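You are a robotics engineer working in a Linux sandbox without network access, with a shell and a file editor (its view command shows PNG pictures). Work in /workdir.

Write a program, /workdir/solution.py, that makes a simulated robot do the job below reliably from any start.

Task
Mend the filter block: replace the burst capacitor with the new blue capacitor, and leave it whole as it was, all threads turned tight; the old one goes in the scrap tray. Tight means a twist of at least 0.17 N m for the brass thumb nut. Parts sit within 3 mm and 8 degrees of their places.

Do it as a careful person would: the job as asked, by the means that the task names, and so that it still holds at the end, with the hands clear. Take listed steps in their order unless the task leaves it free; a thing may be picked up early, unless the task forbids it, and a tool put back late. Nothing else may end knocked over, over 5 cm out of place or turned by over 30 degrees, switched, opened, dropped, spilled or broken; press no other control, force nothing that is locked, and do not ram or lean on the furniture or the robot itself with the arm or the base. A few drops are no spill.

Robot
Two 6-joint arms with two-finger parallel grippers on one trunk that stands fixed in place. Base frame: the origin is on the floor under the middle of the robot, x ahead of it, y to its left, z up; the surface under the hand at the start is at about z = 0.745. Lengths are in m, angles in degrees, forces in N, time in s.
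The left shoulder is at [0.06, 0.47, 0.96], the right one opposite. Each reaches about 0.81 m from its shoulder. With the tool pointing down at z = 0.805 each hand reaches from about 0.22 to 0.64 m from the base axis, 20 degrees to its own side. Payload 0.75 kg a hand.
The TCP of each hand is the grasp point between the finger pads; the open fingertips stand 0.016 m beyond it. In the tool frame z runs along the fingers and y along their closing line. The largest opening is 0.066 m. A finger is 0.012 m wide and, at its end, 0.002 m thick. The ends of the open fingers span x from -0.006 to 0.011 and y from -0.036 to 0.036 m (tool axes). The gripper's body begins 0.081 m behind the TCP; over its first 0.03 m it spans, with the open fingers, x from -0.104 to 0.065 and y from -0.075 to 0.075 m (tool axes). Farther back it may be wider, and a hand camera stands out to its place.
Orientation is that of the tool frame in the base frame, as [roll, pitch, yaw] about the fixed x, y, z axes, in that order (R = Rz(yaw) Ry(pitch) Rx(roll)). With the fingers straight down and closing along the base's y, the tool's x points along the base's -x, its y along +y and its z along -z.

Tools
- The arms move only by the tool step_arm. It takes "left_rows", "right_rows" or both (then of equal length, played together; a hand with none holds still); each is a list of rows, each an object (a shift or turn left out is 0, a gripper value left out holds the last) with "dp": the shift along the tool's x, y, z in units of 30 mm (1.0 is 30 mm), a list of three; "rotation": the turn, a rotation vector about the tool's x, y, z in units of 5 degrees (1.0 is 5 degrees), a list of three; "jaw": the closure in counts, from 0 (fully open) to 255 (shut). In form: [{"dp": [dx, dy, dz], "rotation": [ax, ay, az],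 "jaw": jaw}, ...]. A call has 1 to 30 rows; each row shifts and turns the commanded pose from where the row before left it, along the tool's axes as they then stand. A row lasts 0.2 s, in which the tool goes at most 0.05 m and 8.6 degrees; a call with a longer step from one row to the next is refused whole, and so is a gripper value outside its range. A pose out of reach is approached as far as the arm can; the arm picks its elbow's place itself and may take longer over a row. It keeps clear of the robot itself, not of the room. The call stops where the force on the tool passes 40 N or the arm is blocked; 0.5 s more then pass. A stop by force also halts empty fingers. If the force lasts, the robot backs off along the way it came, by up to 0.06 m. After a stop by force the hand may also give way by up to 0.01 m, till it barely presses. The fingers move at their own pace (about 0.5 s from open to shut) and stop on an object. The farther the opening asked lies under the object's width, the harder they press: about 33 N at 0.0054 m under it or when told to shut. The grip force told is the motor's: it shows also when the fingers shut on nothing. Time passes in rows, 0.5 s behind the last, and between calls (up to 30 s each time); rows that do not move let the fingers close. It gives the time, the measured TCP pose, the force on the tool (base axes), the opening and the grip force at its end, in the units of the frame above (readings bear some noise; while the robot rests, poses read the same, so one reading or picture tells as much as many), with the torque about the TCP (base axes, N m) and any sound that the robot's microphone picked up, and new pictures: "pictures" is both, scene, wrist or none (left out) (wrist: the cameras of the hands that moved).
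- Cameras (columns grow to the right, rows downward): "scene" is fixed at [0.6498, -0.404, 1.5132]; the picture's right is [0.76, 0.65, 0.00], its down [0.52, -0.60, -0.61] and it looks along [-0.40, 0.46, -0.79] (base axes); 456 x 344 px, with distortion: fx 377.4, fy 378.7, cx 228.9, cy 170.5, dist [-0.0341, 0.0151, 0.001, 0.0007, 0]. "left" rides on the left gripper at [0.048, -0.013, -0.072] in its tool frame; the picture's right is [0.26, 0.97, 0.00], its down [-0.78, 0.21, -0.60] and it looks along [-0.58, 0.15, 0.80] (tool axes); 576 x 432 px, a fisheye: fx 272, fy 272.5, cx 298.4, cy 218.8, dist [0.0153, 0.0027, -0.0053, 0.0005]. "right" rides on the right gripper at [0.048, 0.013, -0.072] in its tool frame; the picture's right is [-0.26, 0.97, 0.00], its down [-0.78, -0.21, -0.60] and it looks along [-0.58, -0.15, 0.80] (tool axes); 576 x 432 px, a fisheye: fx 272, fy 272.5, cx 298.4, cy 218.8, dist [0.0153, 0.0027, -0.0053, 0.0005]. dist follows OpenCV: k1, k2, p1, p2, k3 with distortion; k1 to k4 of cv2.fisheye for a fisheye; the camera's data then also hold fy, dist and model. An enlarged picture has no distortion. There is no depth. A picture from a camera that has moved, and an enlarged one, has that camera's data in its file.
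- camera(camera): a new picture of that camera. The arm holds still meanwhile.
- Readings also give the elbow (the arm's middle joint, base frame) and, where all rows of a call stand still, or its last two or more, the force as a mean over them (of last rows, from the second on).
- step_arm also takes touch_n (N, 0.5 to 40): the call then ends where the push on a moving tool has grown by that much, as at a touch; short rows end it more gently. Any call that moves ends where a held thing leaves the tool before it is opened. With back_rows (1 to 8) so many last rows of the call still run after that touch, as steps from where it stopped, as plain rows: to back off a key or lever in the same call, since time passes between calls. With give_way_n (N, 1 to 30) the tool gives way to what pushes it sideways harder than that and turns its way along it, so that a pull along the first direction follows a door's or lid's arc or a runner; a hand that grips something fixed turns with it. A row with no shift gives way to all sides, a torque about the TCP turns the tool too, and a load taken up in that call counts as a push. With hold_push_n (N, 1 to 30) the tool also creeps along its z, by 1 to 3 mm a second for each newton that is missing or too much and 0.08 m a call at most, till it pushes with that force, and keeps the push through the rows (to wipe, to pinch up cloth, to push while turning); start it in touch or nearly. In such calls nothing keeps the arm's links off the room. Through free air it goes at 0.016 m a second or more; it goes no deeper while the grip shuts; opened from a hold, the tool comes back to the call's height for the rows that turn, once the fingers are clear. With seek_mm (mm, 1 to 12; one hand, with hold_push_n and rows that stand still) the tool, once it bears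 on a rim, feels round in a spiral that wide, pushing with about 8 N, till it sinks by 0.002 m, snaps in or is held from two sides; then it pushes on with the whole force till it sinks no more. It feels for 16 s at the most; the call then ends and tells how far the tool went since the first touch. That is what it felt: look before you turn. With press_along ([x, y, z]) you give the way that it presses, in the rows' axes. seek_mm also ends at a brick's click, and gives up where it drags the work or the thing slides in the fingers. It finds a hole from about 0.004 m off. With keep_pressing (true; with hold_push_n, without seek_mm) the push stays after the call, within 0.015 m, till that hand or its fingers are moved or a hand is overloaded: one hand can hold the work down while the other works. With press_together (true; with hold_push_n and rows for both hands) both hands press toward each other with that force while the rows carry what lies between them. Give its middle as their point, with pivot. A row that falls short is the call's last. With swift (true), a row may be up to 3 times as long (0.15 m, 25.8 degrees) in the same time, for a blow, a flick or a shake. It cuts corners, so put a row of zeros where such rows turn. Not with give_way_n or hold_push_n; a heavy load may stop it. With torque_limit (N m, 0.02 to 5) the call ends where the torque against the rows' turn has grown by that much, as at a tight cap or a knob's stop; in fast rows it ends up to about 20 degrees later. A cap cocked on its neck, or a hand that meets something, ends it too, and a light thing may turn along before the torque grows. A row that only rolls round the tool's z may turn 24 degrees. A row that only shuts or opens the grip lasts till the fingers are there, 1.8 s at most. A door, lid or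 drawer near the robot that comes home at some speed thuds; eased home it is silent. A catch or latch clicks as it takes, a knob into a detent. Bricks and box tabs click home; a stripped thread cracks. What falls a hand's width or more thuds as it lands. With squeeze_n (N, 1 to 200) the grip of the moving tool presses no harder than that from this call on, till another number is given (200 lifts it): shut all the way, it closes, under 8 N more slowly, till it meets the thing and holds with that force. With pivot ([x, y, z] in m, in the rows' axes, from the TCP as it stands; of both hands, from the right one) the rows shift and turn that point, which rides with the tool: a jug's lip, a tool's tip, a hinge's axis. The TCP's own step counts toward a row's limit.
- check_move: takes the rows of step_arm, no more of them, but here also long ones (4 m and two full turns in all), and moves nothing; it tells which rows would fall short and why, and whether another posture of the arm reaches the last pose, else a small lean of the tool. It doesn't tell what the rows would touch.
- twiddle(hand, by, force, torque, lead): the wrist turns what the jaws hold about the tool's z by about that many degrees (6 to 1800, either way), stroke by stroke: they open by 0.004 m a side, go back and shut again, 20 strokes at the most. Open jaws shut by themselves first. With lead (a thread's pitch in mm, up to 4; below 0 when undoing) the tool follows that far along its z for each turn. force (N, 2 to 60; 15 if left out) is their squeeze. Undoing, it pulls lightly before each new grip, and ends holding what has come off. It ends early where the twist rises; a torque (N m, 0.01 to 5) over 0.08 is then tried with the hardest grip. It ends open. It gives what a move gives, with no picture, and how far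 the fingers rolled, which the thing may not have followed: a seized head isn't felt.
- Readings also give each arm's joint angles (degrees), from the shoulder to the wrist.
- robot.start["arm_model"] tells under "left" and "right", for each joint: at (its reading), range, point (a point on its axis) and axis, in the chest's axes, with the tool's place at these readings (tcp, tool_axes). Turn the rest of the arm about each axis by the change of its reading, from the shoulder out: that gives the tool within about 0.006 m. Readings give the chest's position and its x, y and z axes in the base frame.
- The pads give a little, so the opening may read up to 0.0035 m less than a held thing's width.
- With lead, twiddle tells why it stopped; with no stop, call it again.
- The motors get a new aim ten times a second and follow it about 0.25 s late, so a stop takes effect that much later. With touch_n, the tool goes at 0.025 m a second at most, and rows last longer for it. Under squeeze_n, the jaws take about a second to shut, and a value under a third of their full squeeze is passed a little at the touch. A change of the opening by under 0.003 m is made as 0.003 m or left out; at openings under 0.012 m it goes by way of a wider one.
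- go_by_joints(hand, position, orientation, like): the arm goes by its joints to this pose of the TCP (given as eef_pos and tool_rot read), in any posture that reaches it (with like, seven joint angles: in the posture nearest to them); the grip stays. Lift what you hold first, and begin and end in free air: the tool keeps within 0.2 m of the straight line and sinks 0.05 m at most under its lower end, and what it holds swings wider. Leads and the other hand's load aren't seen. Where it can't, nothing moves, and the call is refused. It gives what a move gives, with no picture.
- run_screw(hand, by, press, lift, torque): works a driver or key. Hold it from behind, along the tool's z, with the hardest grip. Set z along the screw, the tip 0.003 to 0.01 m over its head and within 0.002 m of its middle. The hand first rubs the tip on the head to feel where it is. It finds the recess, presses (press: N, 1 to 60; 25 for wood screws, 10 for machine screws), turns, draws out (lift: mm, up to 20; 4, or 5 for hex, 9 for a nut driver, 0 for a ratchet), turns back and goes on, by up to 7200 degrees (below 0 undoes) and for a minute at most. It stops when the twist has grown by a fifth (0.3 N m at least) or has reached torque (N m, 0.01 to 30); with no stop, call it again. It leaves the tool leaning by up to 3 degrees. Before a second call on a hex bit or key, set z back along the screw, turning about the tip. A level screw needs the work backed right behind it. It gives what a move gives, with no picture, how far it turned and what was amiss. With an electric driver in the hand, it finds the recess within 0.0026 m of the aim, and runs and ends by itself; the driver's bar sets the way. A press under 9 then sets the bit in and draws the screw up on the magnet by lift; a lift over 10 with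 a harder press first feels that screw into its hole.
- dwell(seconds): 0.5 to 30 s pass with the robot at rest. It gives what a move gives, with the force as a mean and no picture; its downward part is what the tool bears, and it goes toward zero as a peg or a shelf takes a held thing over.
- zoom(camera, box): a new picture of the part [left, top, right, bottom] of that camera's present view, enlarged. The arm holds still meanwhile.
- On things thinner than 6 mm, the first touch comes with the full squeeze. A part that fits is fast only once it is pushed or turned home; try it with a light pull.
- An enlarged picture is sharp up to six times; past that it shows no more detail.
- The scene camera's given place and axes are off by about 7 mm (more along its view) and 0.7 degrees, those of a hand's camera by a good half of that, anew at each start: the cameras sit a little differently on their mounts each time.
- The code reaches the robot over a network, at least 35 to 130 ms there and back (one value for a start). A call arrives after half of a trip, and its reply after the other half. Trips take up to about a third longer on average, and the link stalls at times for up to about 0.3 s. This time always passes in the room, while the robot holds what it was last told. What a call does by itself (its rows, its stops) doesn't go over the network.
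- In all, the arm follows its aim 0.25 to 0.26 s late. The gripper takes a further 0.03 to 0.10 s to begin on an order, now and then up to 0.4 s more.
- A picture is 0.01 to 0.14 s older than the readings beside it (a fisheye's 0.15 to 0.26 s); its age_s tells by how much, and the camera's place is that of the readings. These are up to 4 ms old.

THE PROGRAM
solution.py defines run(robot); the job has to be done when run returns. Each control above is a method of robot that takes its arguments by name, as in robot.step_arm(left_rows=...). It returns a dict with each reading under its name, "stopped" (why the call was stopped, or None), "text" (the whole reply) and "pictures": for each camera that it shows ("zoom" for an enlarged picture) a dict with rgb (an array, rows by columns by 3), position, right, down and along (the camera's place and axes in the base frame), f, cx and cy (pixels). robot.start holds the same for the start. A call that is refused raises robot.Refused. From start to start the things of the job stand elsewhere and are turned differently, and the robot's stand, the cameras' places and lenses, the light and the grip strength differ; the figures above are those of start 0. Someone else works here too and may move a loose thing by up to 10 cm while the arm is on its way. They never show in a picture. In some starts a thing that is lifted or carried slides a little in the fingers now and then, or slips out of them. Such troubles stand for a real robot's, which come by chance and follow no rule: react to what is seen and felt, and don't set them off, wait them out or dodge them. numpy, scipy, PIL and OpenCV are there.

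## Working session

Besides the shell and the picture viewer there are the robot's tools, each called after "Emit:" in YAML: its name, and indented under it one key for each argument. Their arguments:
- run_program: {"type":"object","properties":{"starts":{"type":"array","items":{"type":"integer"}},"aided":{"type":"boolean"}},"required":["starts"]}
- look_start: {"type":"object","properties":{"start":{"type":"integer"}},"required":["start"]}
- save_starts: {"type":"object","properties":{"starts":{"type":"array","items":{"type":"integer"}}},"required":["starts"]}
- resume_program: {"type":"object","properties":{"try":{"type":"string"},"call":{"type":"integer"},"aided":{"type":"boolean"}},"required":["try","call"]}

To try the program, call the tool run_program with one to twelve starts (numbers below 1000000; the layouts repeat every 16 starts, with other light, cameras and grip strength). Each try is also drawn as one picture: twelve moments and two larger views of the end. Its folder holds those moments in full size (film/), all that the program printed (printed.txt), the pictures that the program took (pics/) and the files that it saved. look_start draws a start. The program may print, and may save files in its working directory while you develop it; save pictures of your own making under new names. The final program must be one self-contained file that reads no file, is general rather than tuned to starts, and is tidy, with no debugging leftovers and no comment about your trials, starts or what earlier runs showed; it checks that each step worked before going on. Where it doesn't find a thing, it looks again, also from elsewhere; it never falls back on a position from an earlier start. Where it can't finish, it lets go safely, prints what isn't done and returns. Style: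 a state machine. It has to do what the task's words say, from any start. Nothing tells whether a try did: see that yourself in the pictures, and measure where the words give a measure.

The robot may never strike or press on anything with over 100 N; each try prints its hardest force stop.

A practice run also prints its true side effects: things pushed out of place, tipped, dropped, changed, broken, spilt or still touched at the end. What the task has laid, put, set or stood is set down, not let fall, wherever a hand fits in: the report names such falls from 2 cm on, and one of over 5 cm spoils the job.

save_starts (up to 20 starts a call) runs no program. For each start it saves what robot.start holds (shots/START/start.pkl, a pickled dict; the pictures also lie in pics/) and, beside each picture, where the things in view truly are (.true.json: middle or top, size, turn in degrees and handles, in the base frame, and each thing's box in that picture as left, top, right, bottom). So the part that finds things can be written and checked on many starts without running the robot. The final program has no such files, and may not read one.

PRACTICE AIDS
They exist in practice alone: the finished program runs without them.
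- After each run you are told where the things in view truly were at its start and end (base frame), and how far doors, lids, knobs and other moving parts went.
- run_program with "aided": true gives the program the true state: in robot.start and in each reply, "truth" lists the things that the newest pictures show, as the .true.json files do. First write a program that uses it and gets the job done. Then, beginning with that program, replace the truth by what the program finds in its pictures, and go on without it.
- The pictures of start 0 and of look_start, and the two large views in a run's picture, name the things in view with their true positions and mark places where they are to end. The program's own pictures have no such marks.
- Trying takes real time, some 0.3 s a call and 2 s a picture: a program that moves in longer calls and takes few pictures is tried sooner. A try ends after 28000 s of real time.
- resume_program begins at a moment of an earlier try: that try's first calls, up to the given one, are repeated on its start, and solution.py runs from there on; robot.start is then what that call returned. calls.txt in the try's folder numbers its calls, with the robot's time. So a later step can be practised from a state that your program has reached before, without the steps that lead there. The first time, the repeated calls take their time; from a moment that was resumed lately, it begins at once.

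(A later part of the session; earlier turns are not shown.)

Emit:
run_program:
  starts: [84,86,88,204,205,206,208,211,0,23,62,63]
  aided: true

```text
start 84: the program ran to its end; ended at 689 s after 376 calls; force stops 0; side effects: none; picture: runs/055_start84/film.png
truly, at the start (base frame, m): grey filter cover middle [0.425, -0.02, 0.8], turned -90.0 degrees; blue capacitor middle [0.411, 0.216, 0.768], turned 60.0 degrees; brass thumb nut middle [0.425, 0.044, 0.823], turned -90.0 degrees; brass thumb nut middle [0.425, -0.084, 0.823], turned -90.0 degrees; scrap tray top [0.448, -0.245, 0.761], turned -90.0 degrees; filter block middle [0.453, -0.02, 0.793], turned -90.0 degrees; filter board middle [0.438, -0.02, 0.761], turned -90.0 degrees; scrap tray middle [0.448, -0.245, 0.769], turned -90.0 degrees; spare preamp valve middle [0.635, 0.195, 0.798], turned -90.0 degrees; spare rectifier valve middle [0.63, 0.31, 0.815], turned -90.0 degrees; valve rack middle [0.615, 0.25, 0.756], turned -90.0 degrees; speaker plug middle [0.578, -0.22, 0.752], turned -177.0 degrees; spare power valve middle [0.63, 0.37, 0.817], turned -90.0 degrees; dummy load middle [0.657, -0.14, 0.781], turned -90.0 degrees; test button middle [0.767, 0.155, 0.822], slid to -0.0 (shut 0.0, open 0.002); valve type knob middle [0.761, 0.27, 0.829], turned to -0.0 degrees (shut -50.0, open 100.0)
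truly, at the end (base frame, m): grey filter cover middle [0.424, -0.02, 0.8], turned -90.0 degrees; brass thumb nut middle [0.424, 0.043, 0.823], turned 113.0 degrees; brass thumb nut middle [0.424, -0.085, 0.823], turned 159.0 degrees; burst capacitor middle [0.423, -0.257, 0.772], turned -61.0 degrees; scrap tray top [0.448, -0.245, 0.761], turned -90.0 degrees; scrap tray middle [0.448, -0.245, 0.769], turned -90.0 degrees; spare power valve middle [0.63, 0.37, 0.817], turned -90.0 degrees; spare rectifier valve middle [0.63, 0.31, 0.815], turned -90.0 degrees; speaker plug middle [0.578, -0.22, 0.752], turned -177.0 degrees; speaker lead middle [0.624, -0.365, 0.748]; valve rack middle [0.615, 0.25, 0.756], turned -90.0 degrees; glass beaker middle [0.68, 0.455, 0.8], turned -90.0 degrees; spare preamp valve middle [0.635, 0.195, 0.798], turned -90.0 degrees; filter block middle [0.452, -0.021, 0.793], turned -90.0 degrees; filter board middle [0.438, -0.02, 0.761], turned -90.0 degrees
truly, parts that move: test button slides from 0 (shut) to 2 (open) mm: -0 at the start, -0 to -0 on the way, -0 at the end; valve type knob turns from -50 (shut) to 100 (open) degrees: -0 at the start, -0 to -0 on the way, -0 at the end; bench outlet switch turns from -12 (shut) to 12 (open) degrees: -12 at the start, -12 to -12 on the way, -12 at the end

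start 86: the program ran to its end; ended at 698 s after 378 calls; force stops 0; side effects: none; picture: runs/055_start86/film.png
truly, at the start (base frame, m): grey filter cover middle [0.425, 0.03, 0.8], turned -90.0 degrees; blue capacitor middle [0.35, 0.137, 0.768], turned -171.0 degrees; brass thumb nut middle [0.425, 0.094, 0.823], turned -90.0 degrees; brass thumb nut middle [0.425, -0.034, 0.823], turned -90.0 degrees; scrap tray top [0.448, -0.195, 0.761], turned -90.0 degrees; filter block middle [0.453, 0.03, 0.793], turned -90.0 degrees; filter board middle [0.438, 0.03, 0.761], turned -90.0 degrees; blackened fuse middle [0.587, 0.215, 0.779], turned -90.0 degrees; spare preamp valve middle [0.635, 0.245, 0.798], turned -90.0 degrees; scrap tray middle [0.448, -0.195, 0.769], turned -90.0 degrees; valve rack middle [0.615, 0.3, 0.756], turned -90.0 degrees; spare rectifier valve middle [0.63, 0.36, 0.815], turned -90.0 degrees; speaker plug middle [0.578, -0.17, 0.752], turned -177.0 degrees; test button middle [0.767, 0.205, 0.822], slid to -0.0 (shut 0.0, open 0.002); dummy load middle [0.658, -0.09, 0.781], turned -90.0 degrees; bench outlet switch middle [0.759, 0.1, 0.784], turned to -12.0 degrees (shut -12.0, open 12.0)
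truly, at the end (base frame, m): grey filter cover middle [0.425, 0.028, 0.8], turned -90.0 degrees; brass thumb nut middle [0.424, 0.093, 0.823], turned 115.0 degrees; brass thumb nut middle [0.424, -0.035, 0.823], turned -63.0 degrees; burst capacitor middle [0.467, -0.21, 0.772], turned 120.0 degrees; scrap tray top [0.448, -0.195, 0.761], turned -90.0 degrees; scrap tray middle [0.448, -0.195, 0.769], turned -90.0 degrees; spare rectifier valve middle [0.63, 0.36, 0.815], turned -90.0 degrees; blackened fuse middle [0.587, 0.215, 0.779], turned -90.0 degrees; valve rack middle [0.615, 0.3, 0.756], turned -90.0 degrees; spare preamp valve middle [0.635, 0.245, 0.798], turned -90.0 degrees; speaker lead middle [0.624, -0.315, 0.748]; speaker plug middle [0.578, -0.17, 0.752], turned -177.0 degrees; filter block middle [0.452, 0.029, 0.793], turned -90.0 degrees
truly, parts that move: test button slides from 0 (shut) to 2 (open) mm: -0 at the start, -0 to -0 on the way, -0 at the end; bench outlet switch turns from -12 (shut) to 12 (open) degrees: -12 at the start, -12 to -12 on the way, -12 at the end; valve type knob turns from -50 (shut) to 100 (open) degrees: -0 at the start, -0 to -0 on the way, -0 at the end

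start 88: the program ran to its end; ended at 689 s after 372 calls; force stops 0; side effects: none; picture: runs/055_start88/film.png
truly, at the start (base frame, m): grey filter cover middle [0.375, 0.03, 0.8], turned -90.0 degrees; blue capacitor middle [0.293, 0.071, 0.768], turned -38.0 degrees; brass thumb nut middle [0.375, 0.094, 0.823], turned -90.0 degrees; brass thumb nut middle [0.375, -0.034, 0.823], turned -90.0 degrees; scrap tray top [0.398, -0.195, 0.761], turned -90.0 degrees; scrap tray middle [0.398, -0.195, 0.769], turned -90.0 degrees; speaker plug middle [0.528, -0.17, 0.752], turned -177.0 degrees; filter block middle [0.403, 0.03, 0.793], turned -90.0 degrees; filter board middle [0.388, 0.03, 0.761], turned -90.0 degrees; dummy load middle [0.607, -0.09, 0.781], turned -90.0 degrees; speaker lead middle [0.574, -0.315, 0.748]; blackened fuse middle [0.537, 0.215, 0.779], turned -90.0 degrees; glass fuse middle [0.537, 0.26, 0.779], turned -90.0 degrees; spare preamp valve middle [0.585, 0.245, 0.798], turned -90.0 degrees; amplifier cord middle [0.661, -0.328, 0.768]; amplifier plug middle [0.705, 0.022, 0.793], turned -90.0 degrees
truly, at the end (base frame, m): grey filter cover middle [0.375, 0.028, 0.8], turned -90.0 degrees; brass thumb nut middle [0.374, 0.093, 0.823], turned 125.0 degrees; brass thumb nut middle [0.374, -0.035, 0.823], turned 158.0 degrees; burst capacitor middle [0.418, -0.208, 0.772], turned -60.0 degrees; scrap tray top [0.398, -0.195, 0.761], turned -90.0 degrees; scrap tray middle [0.398, -0.195, 0.769], turned -90.0 degrees; spare rectifier valve middle [0.58, 0.36, 0.815], turned -90.0 degrees; valve rack middle [0.565, 0.3, 0.756], turned -90.0 degrees; blackened fuse middle [0.537, 0.215, 0.779], turned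 -90.0 degrees; speaker lead middle [0.574, -0.315, 0.748]; spare preamp valve middle [0.585, 0.245, 0.798], turned -90.0 degrees; speaker plug middle [0.528, -0.17, 0.752], turned -177.0 degrees; amplifier cord middle [0.661, -0.328, 0.768]; filter block middle [0.402, 0.029, 0.793], turned -90.0 degrees; filter board middle [0.388, 0.03, 0.761], turned -90.0 degrees; valve type knob middle [0.711, 0.32, 0.829], turned to -0.0 degrees (shut -50.0, open 100.0)
truly, parts that move: test button slides from 0 (shut) to 2 (open) mm: -0 at the start, -0 to -0 on the way, -0 at the end; bench outlet switch turns from -12 (shut) to 12 (open) degrees: -12 at the start, -12 to -12 on the way, -12 at the end; valve type knob turns from -50 (shut) to 100 (open) degrees: -0 at the start, -0 to -0 on the way, -0 at the end; rectifier retainer turns from 0 (shut) to 14 (open) degrees: -0 at the start, -0 to -0 on the way, -0 at the end

start 204: the program ran to its end; ended at 718 s after 398 calls; force stops 0; side effects: none; picture: runs/055_start204/film.png
truly, at the start (base frame, m): grey filter cover middle [0.375, -0.02, 0.8], turned -90.0 degrees; blue capacitor middle [0.339, 0.173, 0.768], turned 1.0 degrees; brass thumb nut middle [0.375, 0.044, 0.823], turned -90.0 degrees; brass thumb nut middle [0.375, -0.084, 0.823], turned -90.0 degrees; scrap tray top [0.398, -0.245, 0.761], turned -90.0 degrees; scrap tray middle [0.398, -0.245, 0.769], turned -90.0 degrees; filter block middle [0.403, -0.02, 0.793], turned -90.0 degrees; filter board middle [0.388, -0.02, 0.761], turned -90.0 degrees; speaker plug middle [0.528, -0.22, 0.752], turned -177.0 degrees; dummy load middle [0.608, -0.14, 0.781], turned -90.0 degrees; speaker lead middle [0.574,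 -0.365, 0.748]; spare preamp valve middle [0.585, 0.195, 0.798], turned -90.0 degrees
truly, at the end (base frame, m): grey filter cover middle [0.374, -0.022, 0.8], turned -90.0 degrees; brass thumb nut middle [0.374, 0.043, 0.823], turned 128.0 degrees; brass thumb nut middle [0.374, -0.085, 0.823], turned 111.0 degrees; burst capacitor middle [0.419, -0.261, 0.772], turned -60.0 degrees; scrap tray top [0.398, -0.245, 0.761], turned -90.0 degrees; scrap tray middle [0.398, -0.245, 0.769], turned -90.0 degrees; spare rectifier valve middle [0.58, 0.31, 0.815], turned -90.0 degrees; glass fuse middle [0.537, 0.21, 0.779], turned -90.0 degrees; speaker lead middle [0.574, -0.365, 0.748]; valve rack middle [0.565, 0.25, 0.756], turned -90.0 degrees; speaker plug middle [0.528, -0.22, 0.752], turned -177.0 degrees; blackened fuse middle [0.537, 0.165, 0.779], turned -90.0 degrees; spare preamp valve middle [0.585, 0.195, 0.798], turned -90.0 degrees; amplifier cord middle [0.661, -0.378, 0.768]; paint brush middle [0.57, 0.64, 0.753], turned -82.0 degrees; filter block middle [0.402, -0.021, 0.793], turned -90.0 degrees
truly, parts that move: test button slides from 0 (shut) to 2 (open) mm: -0 at the start, -0 to -0 on the way, -0 at the end; valve type knob turns from -50 (shut) to 100 (open) degrees: -0 at the start, -0 to -0 on the way, -0 at the end; bench outlet switch turns from -12 (shut) to 12 (open) degrees: -12 at the start, -12 to -12 on the way, -12 at the end; valve tester switch turns from -12 (shut) to 12 (open) degrees: -12 at the start, -12 to -12 on the way, -12 at the end
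put_aside: the right nut is not in the fingers

start 205: the program ran to its end; ended at 695 s after 375 calls; force stops 0; side effects: none; picture: runs/055_start205/film.png
truly, at the start (base frame, m): grey filter cover middle [0.425, 0.03, 0.8], turned -90.0 degrees; blue capacitor middle [0.347, 0.036, 0.768], turned -103.0 degrees; brass thumb nut middle [0.425, 0.094, 0.823], turned -90.0 degrees; brass thumb nut middle [0.425, -0.034, 0.823], turned -90.0 degrees; scrap tray top [0.448, -0.195, 0.761], turned -90.0 degrees; filter block middle [0.453, 0.03, 0.793], turned -90.0 degrees; filter board middle [0.438, 0.03, 0.761], turned -90.0 degrees; spare preamp valve middle [0.635, 0.245, 0.798], turned -90.0 degrees; scrap tray middle [0.448, -0.195, 0.769], turned -90.0 degrees; spare rectifier valve middle [0.63, 0.36, 0.815], turned -90.0 degrees; valve rack middle [0.615, 0.3, 0.756], turned -90.0 degrees; spare power valve middle [0.63, 0.42, 0.817], turned -90.0 degrees
truly, at the end (base frame, m): grey filter cover middle [0.425, 0.029, 0.8], turned -90.0 degrees; brass thumb nut middle [0.424, 0.093, 0.823], turned 126.0 degrees; brass thumb nut middle [0.424, -0.035, 0.823], turned 159.0 degrees; burst capacitor middle [0.466, -0.208, 0.772], turned 120.0 degrees; scrap tray top [0.448, -0.195, 0.761], turned -90.0 degrees; scrap tray middle [0.448, -0.195, 0.769], turned -90.0 degrees; spare rectifier valve middle [0.63, 0.36, 0.815], turned -90.0 degrees; glass fuse middle [0.587, 0.26, 0.779], turned -90.0 degrees; blackened fuse middle [0.587, 0.215, 0.779], turned -90.0 degrees; valve rack middle [0.615, 0.3, 0.756], turned -90.0 degrees; speaker lead middle [0.624, -0.315, 0.748]; spare preamp valve middle [0.635, 0.245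, 0.798], turned -90.0 degrees; speaker plug middle [0.578, -0.17, 0.752], turned -177.0 degrees; filter block middle [0.452, 0.029, 0.793], turned -90.0 degrees; filter board middle [0.438, 0.03, 0.761], turned -90.0 degrees
truly, parts that move: test button slides from 0 (shut) to 2 (open) mm: -0 at the start, -0 to -0 on the way, -0 at the end; valve type knob turns from -50 (shut) to 100 (open) degrees: -0 at the start, -0 to -0 on the way, -0 at the end; bench outlet switch turns from -12 (shut) to 12 (open) degrees: -12 at the start, -12 to -12 on the way, -12 at the end

start 206: the program ran to its end; ended at 712 s after 389 calls; force stops 0; side effects: none; picture: runs/055_start206/film.png
truly, at the start (base frame, m): grey filter cover middle [0.425, 0.03, 0.8], turned -90.0 degrees; blue capacitor middle [0.404, 0.181, 0.768], turned -11.0 degrees; brass thumb nut middle [0.425, 0.094, 0.823], turned -90.0 degrees; brass thumb nut middle [0.425, -0.034, 0.823], turned -90.0 degrees; scrap tray top [0.448, -0.195, 0.761], turned -90.0 degrees; scrap tray middle [0.448, -0.195, 0.769], turned -90.0 degrees; filter block middle [0.453, 0.03, 0.793], turned -90.0 degrees; filter board middle [0.438, 0.03, 0.761], turned -90.0 degrees; spare preamp valve middle [0.635, 0.245, 0.798], turned -90.0 degrees; spare rectifier valve middle [0.63, 0.36, 0.815], turned -90.0 degrees; valve rack middle [0.615, 0.3, 0.756], turned -90.0 degrees; speaker plug middle [0.578, -0.17, 0.752], turned -177.0 degrees; spare power valve middle [0.63, 0.42, 0.817], turned -90.0 degrees; dummy load middle [0.658, -0.09, 0.781], turned -90.0 degrees
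truly, at the end (base frame, m): grey filter cover middle [0.424, 0.029, 0.8], turned -90.0 degrees; brass thumb nut middle [0.424, 0.094, 0.823], turned 112.0 degrees; brass thumb nut middle [0.424, -0.034, 0.823], turned 159.0 degrees; burst capacitor middle [0.466, -0.212, 0.772], turned 119.0 degrees; scrap tray top [0.448, -0.195, 0.761], turned -90.0 degrees; scrap tray middle [0.448, -0.195, 0.769], turned -90.0 degrees; spare power valve middle [0.63, 0.42, 0.817], turned -90.0 degrees; spare rectifier valve middle [0.63, 0.36, 0.815], turned -90.0 degrees; glass fuse middle [0.587, 0.26, 0.779], turned -90.0 degrees; blackened fuse middle [0.587, 0.215, 0.779], turned -90.0 degrees; valve rack middle [0.615, 0.3, 0.756], turned -90.0 degrees; speaker lead middle [0.624, -0.315, 0.748]; spare preamp valve middle [0.635, 0.245, 0.798], turned -90.0 degrees; speaker plug middle [0.578, -0.17, 0.752], turned -177.0 degrees; glass beaker middle [0.68, 0.505, 0.8], turned -90.0 degrees; filter block middle [0.452, 0.03, 0.793], turned -90.0 degrees
truly, parts that move: test button slides from 0 (shut) to 2 (open) mm: -0 at the start, -0 to -0 on the way, -0 at the end; valve type knob turns from -50 (shut) to 100 (open) degrees: -0 at the start, -0 to -0 on the way, -0 at the end; bench outlet switch turns from -12 (shut) to 12 (open) degrees: -12 at the start, -12 to -12 on the way, -12 at the end

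start 208: the program ran to its end; ended at 700 s after 387 calls; force stops 0; side effects: none; picture: runs/055_start208/film.png
truly, at the start (base frame, m): grey filter cover middle [0.375, 0.03, 0.8], turned -90.0 degrees; blue capacitor middle [0.472, 0.245, 0.768], turned 171.0 degrees; brass thumb nut middle [0.375, 0.094, 0.823], turned -90.0 degrees; brass thumb nut middle [0.375, -0.034, 0.823], turned -90.0 degrees; scrap tray top [0.398, -0.195, 0.761], turned -90.0 degrees; scrap tray middle [0.398, -0.195, 0.769], turned -90.0 degrees; filter block middle [0.403, 0.03, 0.793], turned -90.0 degrees; filter board middle [0.388, 0.03, 0.761], turned -90.0 degrees; speaker plug middle [0.528, -0.17, 0.752], turned -177.0 degrees; dummy load middle [0.607, -0.09, 0.781], turned -90.0 degrees; speaker lead middle [0.574, -0.315, 0.748]; spare preamp valve middle [0.585, 0.245, 0.798], turned -90.0 degrees; spare rectifier valve middle [0.58, 0.36, 0.815], turned -90.0 degrees; valve rack middle [0.565, 0.3, 0.756], turned -90.0 degrees; amplifier plug middle [0.705, 0.022, 0.793], turned -90.0 degrees; amplifier cord middle [0.661, -0.328, 0.768]
truly, at the end (base frame, m): grey filter cover middle [0.374, 0.029, 0.8], turned -90.0 degrees; brass thumb nut middle [0.374, 0.093, 0.823], turned 128.0 degrees; brass thumb nut middle [0.374, -0.035, 0.823], turned 157.0 degrees; burst capacitor middle [0.418, -0.208, 0.772], turned -60.0 degrees; scrap tray top [0.398, -0.195, 0.761], turned -90.0 degrees; scrap tray middle [0.398, -0.195, 0.769], turned -90.0 degrees; spare power valve middle [0.58, 0.42, 0.817], turned -90.0 degrees; spare rectifier valve middle [0.58, 0.36, 0.815], turned -90.0 degrees; valve rack middle [0.565, 0.3, 0.756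], turned -90.0 degrees; blackened fuse middle [0.537, 0.215, 0.779], turned -90.0 degrees; spare preamp valve middle [0.585, 0.245, 0.798], turned -90.0 degrees; speaker lead middle [0.574, -0.315, 0.748]; speaker plug middle [0.528, -0.17, 0.752], turned -177.0 degrees; filter block middle [0.402, 0.029, 0.793], turned -90.0 degrees; amplifier cord middle [0.661, -0.328, 0.768]; filter board middle [0.388, 0.03, 0.761], turned -90.0 degrees
truly, parts that move: test button slides from 0 (shut) to 2 (open) mm: -0 at the start, -0 to -0 on the way, -0 at the end; valve type knob turns from -50 (shut) to 100 (open) degrees: -0 at the start, -0 to -0 on the way, -0 at the end; bench outlet switch turns from -12 (shut) to 12 (open) degrees: -12 at the start, -12 to -12 on the way, -12 at the end; valve tester switch turns from -12 (shut) to 12 (open) degrees: -12 at the start, -12 to -12 on the way, -12 at the end

start 211: the program ran to its end; ended at 803 s after 440 calls; force stops 0; side effects: none; picture: runs/055_start211/film.png
truly, at the start (base frame, m): grey filter cover middle [0.425, 0.08, 0.8], turned -90.0 degrees; blue capacitor middle [0.344, 0.152, 0.768], turned -86.0 degrees; brass thumb nut middle [0.425, 0.144, 0.823], turned -90.0 degrees; brass thumb nut middle [0.425, 0.016, 0.823], turned -90.0 degrees; scrap tray top [0.448, -0.145, 0.761], turned -90.0 degrees; filter block middle [0.453, 0.08, 0.793], turned -90.0 degrees; scrap tray middle [0.448, -0.145, 0.769], turned -90.0 degrees; filter board middle [0.438, 0.08, 0.761], turned -90.0 degrees; spare preamp valve middle [0.635, 0.295, 0.798], turned -90.0 degrees; spare rectifier valve middle [0.63, 0.41, 0.815], turned -90.0 degrees; valve rack middle [0.615, 0.35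, 0.756], turned -90.0 degrees; speaker plug middle [0.578, -0.12, 0.752], turned -177.0 degrees; spare power valve middle [0.63, 0.47, 0.817], turned -90.0 degrees; test button middle [0.767, 0.255, 0.822], slid to -0.0 (shut 0.0, open 0.002); dummy load middle [0.658, -0.04, 0.781], turned -90.0 degrees; valve type knob middle [0.761, 0.37, 0.829], turned to -0.0 degrees (shut -50.0, open 100.0)
truly, at the end (base frame, m): grey filter cover middle [0.425, 0.08, 0.8], turned -90.0 degrees; brass thumb nut middle [0.424, 0.145, 0.823], turned 148.0 degrees; brass thumb nut middle [0.424, 0.017, 0.823], turned 82.0 degrees; burst capacitor middle [0.423, -0.145, 0.772], turned -146.0 degrees; scrap tray top [0.447, -0.152, 0.761], turned -85.0 degrees; scrap tray middle [0.447, -0.152, 0.769], turned -85.0 degrees; spare rectifier valve middle [0.63, 0.41, 0.815], turned -90.0 degrees; valve rack middle [0.615, 0.35, 0.756], turned -90.0 degrees; filter block middle [0.452, 0.081, 0.793], turned -90.0 degrees; spare preamp valve middle [0.635, 0.295, 0.798], turned -90.0 degrees; filter board middle [0.438, 0.08, 0.761], turned -90.0 degrees; speaker lead middle [0.624, -0.265, 0.748]; rectifier retainer middle [0.673, -0.587, 0.857], turned to -0.0 degrees (shut 0.0, open 14.0)
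truly, parts that move: test button slides from 0 (shut) to 2 (open) mm: -0 at the start, -0 to -0 on the way, -0 at the end; valve type knob turns from -50 (shut) to 100 (open) degrees: -0 at the start, -0 to -0 on the way, -0 at the end; bench outlet switch turns from -12 (shut) to 12 (open) degrees: -12 at the start, -12 to -12 on the way, -12 at the end; rectifier retainer turns from 0 (shut) to 14 (open) degrees: -0 at the start, -0 to -0 on the way, -0 at the end; valve tester switch turns from -12 (shut) to 12 (open) degrees: -12 at the start, -12 to -12 on the way, -12 at the end
put_aside: the left hand was stopped: stopped in row 1 (left hand): the held thing left the tool; the commanded pose is now the measured one
recover: the left hand was stopped: stopped in row 1 (left hand): the held thing left the tool; the commanded pose is now the measured one
seat_nut: the right nut is upside down

start 0: the program ran to its end; ended at 688 s after 372 calls; force stops 0; side effects: none; picture: runs/055_start0/film.png
truly, at the start (base frame, m): grey filter cover middle [0.375, 0.03, 0.8], turned -90.0 degrees; blue capacitor middle [0.472, 0.245, 0.768], turned 171.0 degrees; brass thumb nut middle [0.375, 0.094, 0.823], turned -90.0 degrees; brass thumb nut middle [0.375, -0.034, 0.823], turned -90.0 degrees; scrap tray top [0.398, -0.195, 0.761], turned -90.0 degrees; scrap tray middle [0.398, -0.195, 0.769], turned -90.0 degrees; filter block middle [0.403, 0.03, 0.793], turned -90.0 degrees; filter board middle [0.388, 0.03, 0.761], turned -90.0 degrees; speaker plug middle [0.528, -0.17, 0.752], turned -177.0 degrees; dummy load middle [0.608, -0.09, 0.781], turned -90.0 degrees; speaker lead middle [0.574, -0.315, 0.748]; spare preamp valve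 middle [0.585, 0.245, 0.798], turned -90.0 degrees; spare rectifier valve middle [0.58, 0.36, 0.815], turned -90.0 degrees; amplifier plug middle [0.705, 0.022, 0.793], turned -90.0 degrees; valve rack middle [0.565, 0.3, 0.756], turned -90.0 degrees; spare power valve middle [0.58, 0.42, 0.817], turned -90.0 degrees
truly, at the end (base frame, m): grey filter cover middle [0.374, 0.028, 0.8], turned -90.0 degrees; brass thumb nut middle [0.374, 0.093, 0.823], turned 127.0 degrees; brass thumb nut middle [0.374, -0.035, 0.823], turned 156.0 degrees; burst capacitor middle [0.419, -0.207, 0.772], turned -60.0 degrees; scrap tray top [0.398, -0.195, 0.761], turned -90.0 degrees; scrap tray middle [0.398, -0.195, 0.769], turned -90.0 degrees; spare rectifier valve middle [0.58, 0.36, 0.815], turned -90.0 degrees; spare power valve middle [0.58, 0.42, 0.817], turned -90.0 degrees; valve rack middle [0.565, 0.3, 0.756], turned -90.0 degrees; spare preamp valve middle [0.585, 0.245, 0.798], turned -90.0 degrees; speaker lead middle [0.574, -0.315, 0.748]; speaker plug middle [0.528, -0.17, 0.752], turned -177.0 degrees; glass beaker middle [0.63, 0.505, 0.8], turned -90.0 degrees; filter block middle [0.402, 0.029, 0.793], turned -90.0 degrees; filter board middle [0.388, 0.03, 0.761], turned -90.0 degrees; amplifier cord middle [0.661, -0.328, 0.768]
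truly, parts that move: test button slides from 0 (shut) to 2 (open) mm: -0 at the start, -0 to -0 on the way, -0 at the end; valve type knob turns from -50 (shut) to 100 (open) degrees: -0 at the start, -0 to -0 on the way, -0 at the end; bench outlet switch turns from -12 (shut) to 12 (open) degrees: -12 at the start, -12 to -12 on the way, -12 at the end; rectifier retainer turns from 0 (shut) to 14 (open) degrees: -0 at the start, -0 to -0 on the way, -0 at the end; valve tester switch turns from -12 (shut) to 12 (open) degrees: -12 at the start, -12 to -12 on the way, -12 at the end

start 23: the program ran to its end; ended at 715 s after 390 calls; force stops 0; side effects: none; picture: runs/055_start23/film.png
truly, at the start (base frame, m): grey filter cover middle [0.375, -0.02, 0.8], turned -90.0 degrees; blue capacitor middle [0.356, 0.11, 0.768], turned 76.0 degrees; brass thumb nut middle [0.375, 0.044, 0.823], turned -90.0 degrees; brass thumb nut middle [0.375, -0.084, 0.823], turned -90.0 degrees; scrap tray top [0.398, -0.245, 0.761], turned -90.0 degrees; filter block middle [0.403, -0.02, 0.793], turned -90.0 degrees; filter board middle [0.388, -0.02, 0.761], turned -90.0 degrees; spare preamp valve middle [0.585, 0.195, 0.798], turned -90.0 degrees; scrap tray middle [0.398, -0.245, 0.769], turned -90.0 degrees; spare rectifier valve middle [0.58, 0.31, 0.815], turned -90.0 degrees; valve rack middle [0.565, 0.25, 0.756], turned -90.0 degrees; speaker plug middle [0.528, -0.22, 0.752], turned -177.0 degrees; test button middle [0.717, 0.155, 0.822], slid to -0.0 (shut 0.0, open 0.002); dummy load middle [0.607, -0.14, 0.781], turned -90.0 degrees; bench outlet switch middle [0.709, 0.05, 0.784], turned to -12.0 degrees (shut -12.0, open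 12.0); amplifier plug middle [0.705, -0.028, 0.793], turned -90.0 degrees
truly, at the end (base frame, m): grey filter cover middle [0.374, -0.021, 0.8], turned -90.0 degrees; brass thumb nut middle [0.374, 0.043, 0.823], turned 97.0 degrees; brass thumb nut middle [0.374, -0.085, 0.823], turned 96.0 degrees; burst capacitor middle [0.419, -0.258, 0.772], turned -60.0 degrees; scrap tray top [0.398, -0.245, 0.761], turned -90.0 degrees; scrap tray middle [0.398, -0.245, 0.769], turned -90.0 degrees; spare rectifier valve middle [0.58, 0.31, 0.815], turned -90.0 degrees; glass fuse middle [0.537, 0.21, 0.779], turned -90.0 degrees; speaker plug middle [0.528, -0.22, 0.752], turned -177.0 degrees; speaker lead middle [0.574, -0.365, 0.748]; valve rack middle [0.565, 0.25, 0.756], turned -90.0 degrees; spare preamp valve middle [0.585, 0.195, 0.798], turned -90.0 degrees; amplifier cord middle [0.661, -0.378, 0.768]; paint brush middle [0.57, 0.64, 0.753], turned -82.0 degrees; filter block middle [0.402, -0.021, 0.793], turned -90.0 degrees; filter board middle [0.388, -0.02, 0.761], turned -90.0 degrees
truly, parts that move: test button slides from 0 (shut) to 2 (open) mm: -0 at the start, -0 to -0 on the way, -0 at the end; bench outlet switch turns from -12 (shut) to 12 (open) degrees: -12 at the start, -12 to -12 on the way, -12 at the end; valve type knob turns from -50 (shut) to 100 (open) degrees: -0 at the start, -0 to -0 on the way, -0 at the end

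start 62: the program ran to its end; ended at 727 s after 391 calls; force stops 0; side effects: none; picture: runs/055_start62/film.png
truly, at the start (base frame, m): grey filter cover middle [0.425, 0.03, 0.8], turned -90.0 degrees; blue capacitor middle [0.404, 0.181, 0.768], turned -11.0 degrees; brass thumb nut middle [0.425, 0.094, 0.823], turned -90.0 degrees; brass thumb nut middle [0.425, -0.034, 0.823], turned -90.0 degrees; scrap tray top [0.448, -0.195, 0.761], turned -90.0 degrees; filter block middle [0.453, 0.03, 0.793], turned -90.0 degrees; blackened fuse middle [0.587, 0.215, 0.779], turned -90.0 degrees; glass fuse middle [0.587, 0.26, 0.779], turned -90.0 degrees; filter board middle [0.438, 0.03, 0.761], turned -90.0 degrees; spare preamp valve middle [0.635, 0.245, 0.798], turned -90.0 degrees; spare rectifier valve middle [0.63, 0.36, 0.815], turned -90.0 degrees; valve rack middle [0.615, 0.3, 0.756], turned -90.0 degrees; scrap tray middle [0.448, -0.195, 0.769], turned -90.0 degrees; spare power valve middle [0.63, 0.42, 0.817], turned -90.0 degrees; test button middle [0.767, 0.205, 0.822], slid to -0.0 (shut 0.0, open 0.002)
truly, at the end (base frame, m): grey filter cover middle [0.425, 0.028, 0.8], turned -90.0 degrees; brass thumb nut middle [0.424, 0.093, 0.823], turned 127.0 degrees; brass thumb nut middle [0.424, -0.035, 0.823], turned 158.0 degrees; burst capacitor middle [0.468, -0.212, 0.772], turned 119.0 degrees; scrap tray top [0.448, -0.196, 0.761], turned -90.0 degrees; scrap tray middle [0.448, -0.196, 0.769], turned -90.0 degrees; spare rectifier valve middle [0.63, 0.36, 0.815], turned -90.0 degrees; glass fuse middle [0.587, 0.26, 0.779], turned -90.0 degrees; blackened fuse middle [0.587, 0.215, 0.779], turned -90.0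 degrees; valve rack middle [0.615, 0.3, 0.756], turned -90.0 degrees; spare preamp valve middle [0.635, 0.245, 0.798], turned -90.0 degrees; speaker lead middle [0.624, -0.315, 0.748]; speaker plug middle [0.578, -0.17, 0.752], turned -177.0 degrees; filter block middle [0.452, 0.029, 0.793], turned -90.0 degrees; filter board middle [0.438, 0.029, 0.761], turned -90.0 degrees
truly, parts that move: test button slides from 0 (shut) to 2 (open) mm: -0 at the start, -0 to -0 on the way, -0 at the end; valve type knob turns from -50 (shut) to 100 (open) degrees: -0 at the start, -0 to -0 on the way, -0 at the end; bench outlet switch turns from -12 (shut) to 12 (open) degrees: -12 at the start, -12 to -12 on the way, -12 at the end
put_aside: the left hand was stopped: stopped in row 5 (left hand): the held thing left the tool; the commanded pose is now the measured one

start 63: the program ran to its end; ended at 715 s after 374 calls; force stops 0; side effects: none; picture: runs/055_start63/film.png
truly, at the start (base frame, m): grey filter cover middle [0.325, 0.03, 0.8], turned -90.0 degrees; blue capacitor middle [0.399, 0.248, 0.768], turned -138.0 degrees; brass thumb nut middle [0.325, 0.094, 0.823], turned -90.0 degrees; brass thumb nut middle [0.325, -0.034, 0.823], turned -90.0 degrees; scrap tray top [0.348, -0.195, 0.761], turned -90.0 degrees; blackened fuse middle [0.487, 0.215, 0.779], turned -90.0 degrees; spare preamp valve middle [0.535, 0.245, 0.798], turned -90.0 degrees; glass fuse middle [0.487, 0.26, 0.779], turned -90.0 degrees; spare rectifier valve middle [0.53, 0.36, 0.815], turned -90.0 degrees; valve rack middle [0.515, 0.3, 0.756], turned -90.0 degrees; spare power valve middle [0.53, 0.42, 0.817], turned -90.0 degrees; scrap tray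 middle [0.348, -0.195, 0.769], turned -90.0 degrees; test button middle [0.667, 0.205, 0.822], slid to -0.0 (shut 0.0, open 0.002); filter block middle [0.353, 0.03, 0.793], turned -90.0 degrees; valve type knob middle [0.661, 0.32, 0.829], turned to -0.0 degrees (shut -50.0, open 100.0); filter board middle [0.338, 0.03, 0.761], turned -90.0 degrees
truly, at the end (base frame, m): grey filter cover middle [0.324, 0.029, 0.8], turned -91.0 degrees; brass thumb nut middle [0.324, 0.093, 0.823], turned 171.0 degrees; brass thumb nut middle [0.324, -0.035, 0.823], turned 158.0 degrees; burst capacitor middle [0.368, -0.206, 0.772], turned -60.0 degrees; scrap tray top [0.348, -0.195, 0.761], turned -90.0 degrees; spare power valve middle [0.53, 0.42, 0.817], turned -90.0 degrees; spare rectifier valve middle [0.53, 0.36, 0.815], turned -90.0 degrees; scrap tray middle [0.348, -0.195, 0.769], turned -90.0 degrees; valve rack middle [0.515, 0.3, 0.756], turned -90.0 degrees; blackened fuse middle [0.487, 0.215, 0.779], turned -90.0 degrees; spare preamp valve middle [0.535, 0.245, 0.798], turned -90.0 degrees; speaker lead middle [0.524, -0.315, 0.748]; speaker plug middle [0.478, -0.17, 0.752], turned -177.0 degrees; amplifier cord middle [0.611, -0.328, 0.768]; filter block middle [0.352, 0.029, 0.793], turned -90.0 degrees; filter board middle [0.338, 0.03, 0.761], turned -90.0 degrees
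truly, parts that move: test button slides from 0 (shut) to 2 (open) mm: -0 at the start, -0 to -0 on the way, -0 at the end; valve type knob turns from -50 (shut) to 100 (open) degrees: -0 at the start, -0 to -0 on the way, -0 at the end; valve tester switch turns from -12 (shut) to 12 (open) degrees: -12 at the start, -12 to -12 on the way, -12 at the end; bench outlet switch turns from -12 (shut) to 12 (open) degrees: -12 at the start, -12 to -12 on the way, -12 at the end; rectifier retainer turns from 0 (shut) to 14 (open) degrees: -0 at the start, -0 to -0 on the way, -0 at the end
```

```bash
cd /workdir && ls && wc -l src/*.py
```

```text
__pycache__
dev
pics
runs
shots
solution.py
src
start0
  137 src/10_geometry.py
  309 src/20_pictures.py
  278 src/30_parts.py
  293 src/40_arm.py
  418 src/50_bench.py
  361 src/60_job.py
 1796 total
```

```bash
cd /workdir && python3 dev/sum.py 055 | head -80
```

```text
055_start0 t=688 real 1291 cpu 46 gr0 un9 pa47 un56 pa99 pa108 i130 so133 ct156 sn159 sc191 sn219 tn244 sn293 tn321 f369
   
055_start23 t=715 real 1387 cpu 50 gr0 un9 pa53 un62 pa107 pa116 i139 so142 ct162 sn165 sc193 sn221 tn258 sn307 tn337 f387
   seek@254(8s)
055_start62 t=728 real 1396 cpu 53 gr0 un8 pa50 un59 pa98 pa107 r122 pa123 i146 so149 ct170 sn173 sc202 sn238 tn260 sn306 tn337 f389
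   STOP@122 
   !! t=264 put_aside: the left hand was stopped: stopped in row 5 (left hand): the held thing left the tool; the commanded pose is now the measured one
   seek@229(8s) seek@333(9s)
055_start63 t=714 real 1331 cpu 41 gr0 un8 pa48 un57 pa101 pa110 i134 so138 ct162 sn165 sc195 sn224 tn248 sn293 tn322 f370
   seek@318(18s)
055_start84 t=689 real 1344 cpu 52 gr0 un8 pa52 un60 pa98 pa107 i131 so134 ct154 sn157 sc197 sn229 tn253 sn304 tn328 f372
   seek@190(13s) seek@220(5s)
055_start86 t=698 real 1343 cpu 43 gr0 un8 pa52 un60 pa106 pa115 i138 so141 ct163 sn166 sc192 sn224 tn250 sn296 tn323 f375
   F22@151:lift seek@215(6s)
055_start88 t=689 real 1372 cpu 44 gr0 un9 pa51 un60 pa101 pa110 i133 so136 ct160 sn163 sc189 sn222 tn244 sn290 tn324 f368
   seek@213(9s) seek@320(10s)
055_start204 t=718 real 1332 cpu 62 gr0 un8 pa50 un59 pa102 r105 un111 pa123 pa132 i157 so160 ct179 sn182 sc223 sn257 tn279 sn327 tn348 f395
   
   !! t=226 put_aside: the right nut is not in the fingers
  
055_start205 t=695 real 1349 cpu 48 gr0 un8 pa51 un61 pa103 pa112 i133 so136 ct161 sn164 sc197 sn227 tn251 sn296 tn324 f372
   F22@149:lift seek@190(8s)
055_start206 t=712 real 1379 cpu 47 gr0 un8 pa49 un58 pa102 pa111 i131 so134 ct157 sn160 sc196 sn238 tn269 sn311 tn339 f387
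   seek@229(8s) seek@335(18s)
055_start208 t=700 real 1320 cpu 47 gr0 un8 pa47 un56 pa100 pa109 i133 so136 ct162 sn165 sc198 sn230 tn253 sn300 tn330 f383
   
055_start211 t=803 real 1497 cpu 59 gr0 un8 pa51 un60 pa104 r105 r107 pa113 pa134 i157 so160 ct180 sn184 sc218 sn247 tn274 sn320 r345 tn347 sn367 tn387 f437
   STOP@105 
   !! t=230 put_aside: the left hand was stopped: stopped in row 1 (left hand): the held thing left the tool; the commanded pose is now the measured one
   STOP@107 
   !! t=233 recover: the left hand was stopped: stopped in row 1 (left hand): the held thing left the tool; the commanded pose is now the measured one
   
   !! t=631 seat_nut: the right nut is upside down
  
```

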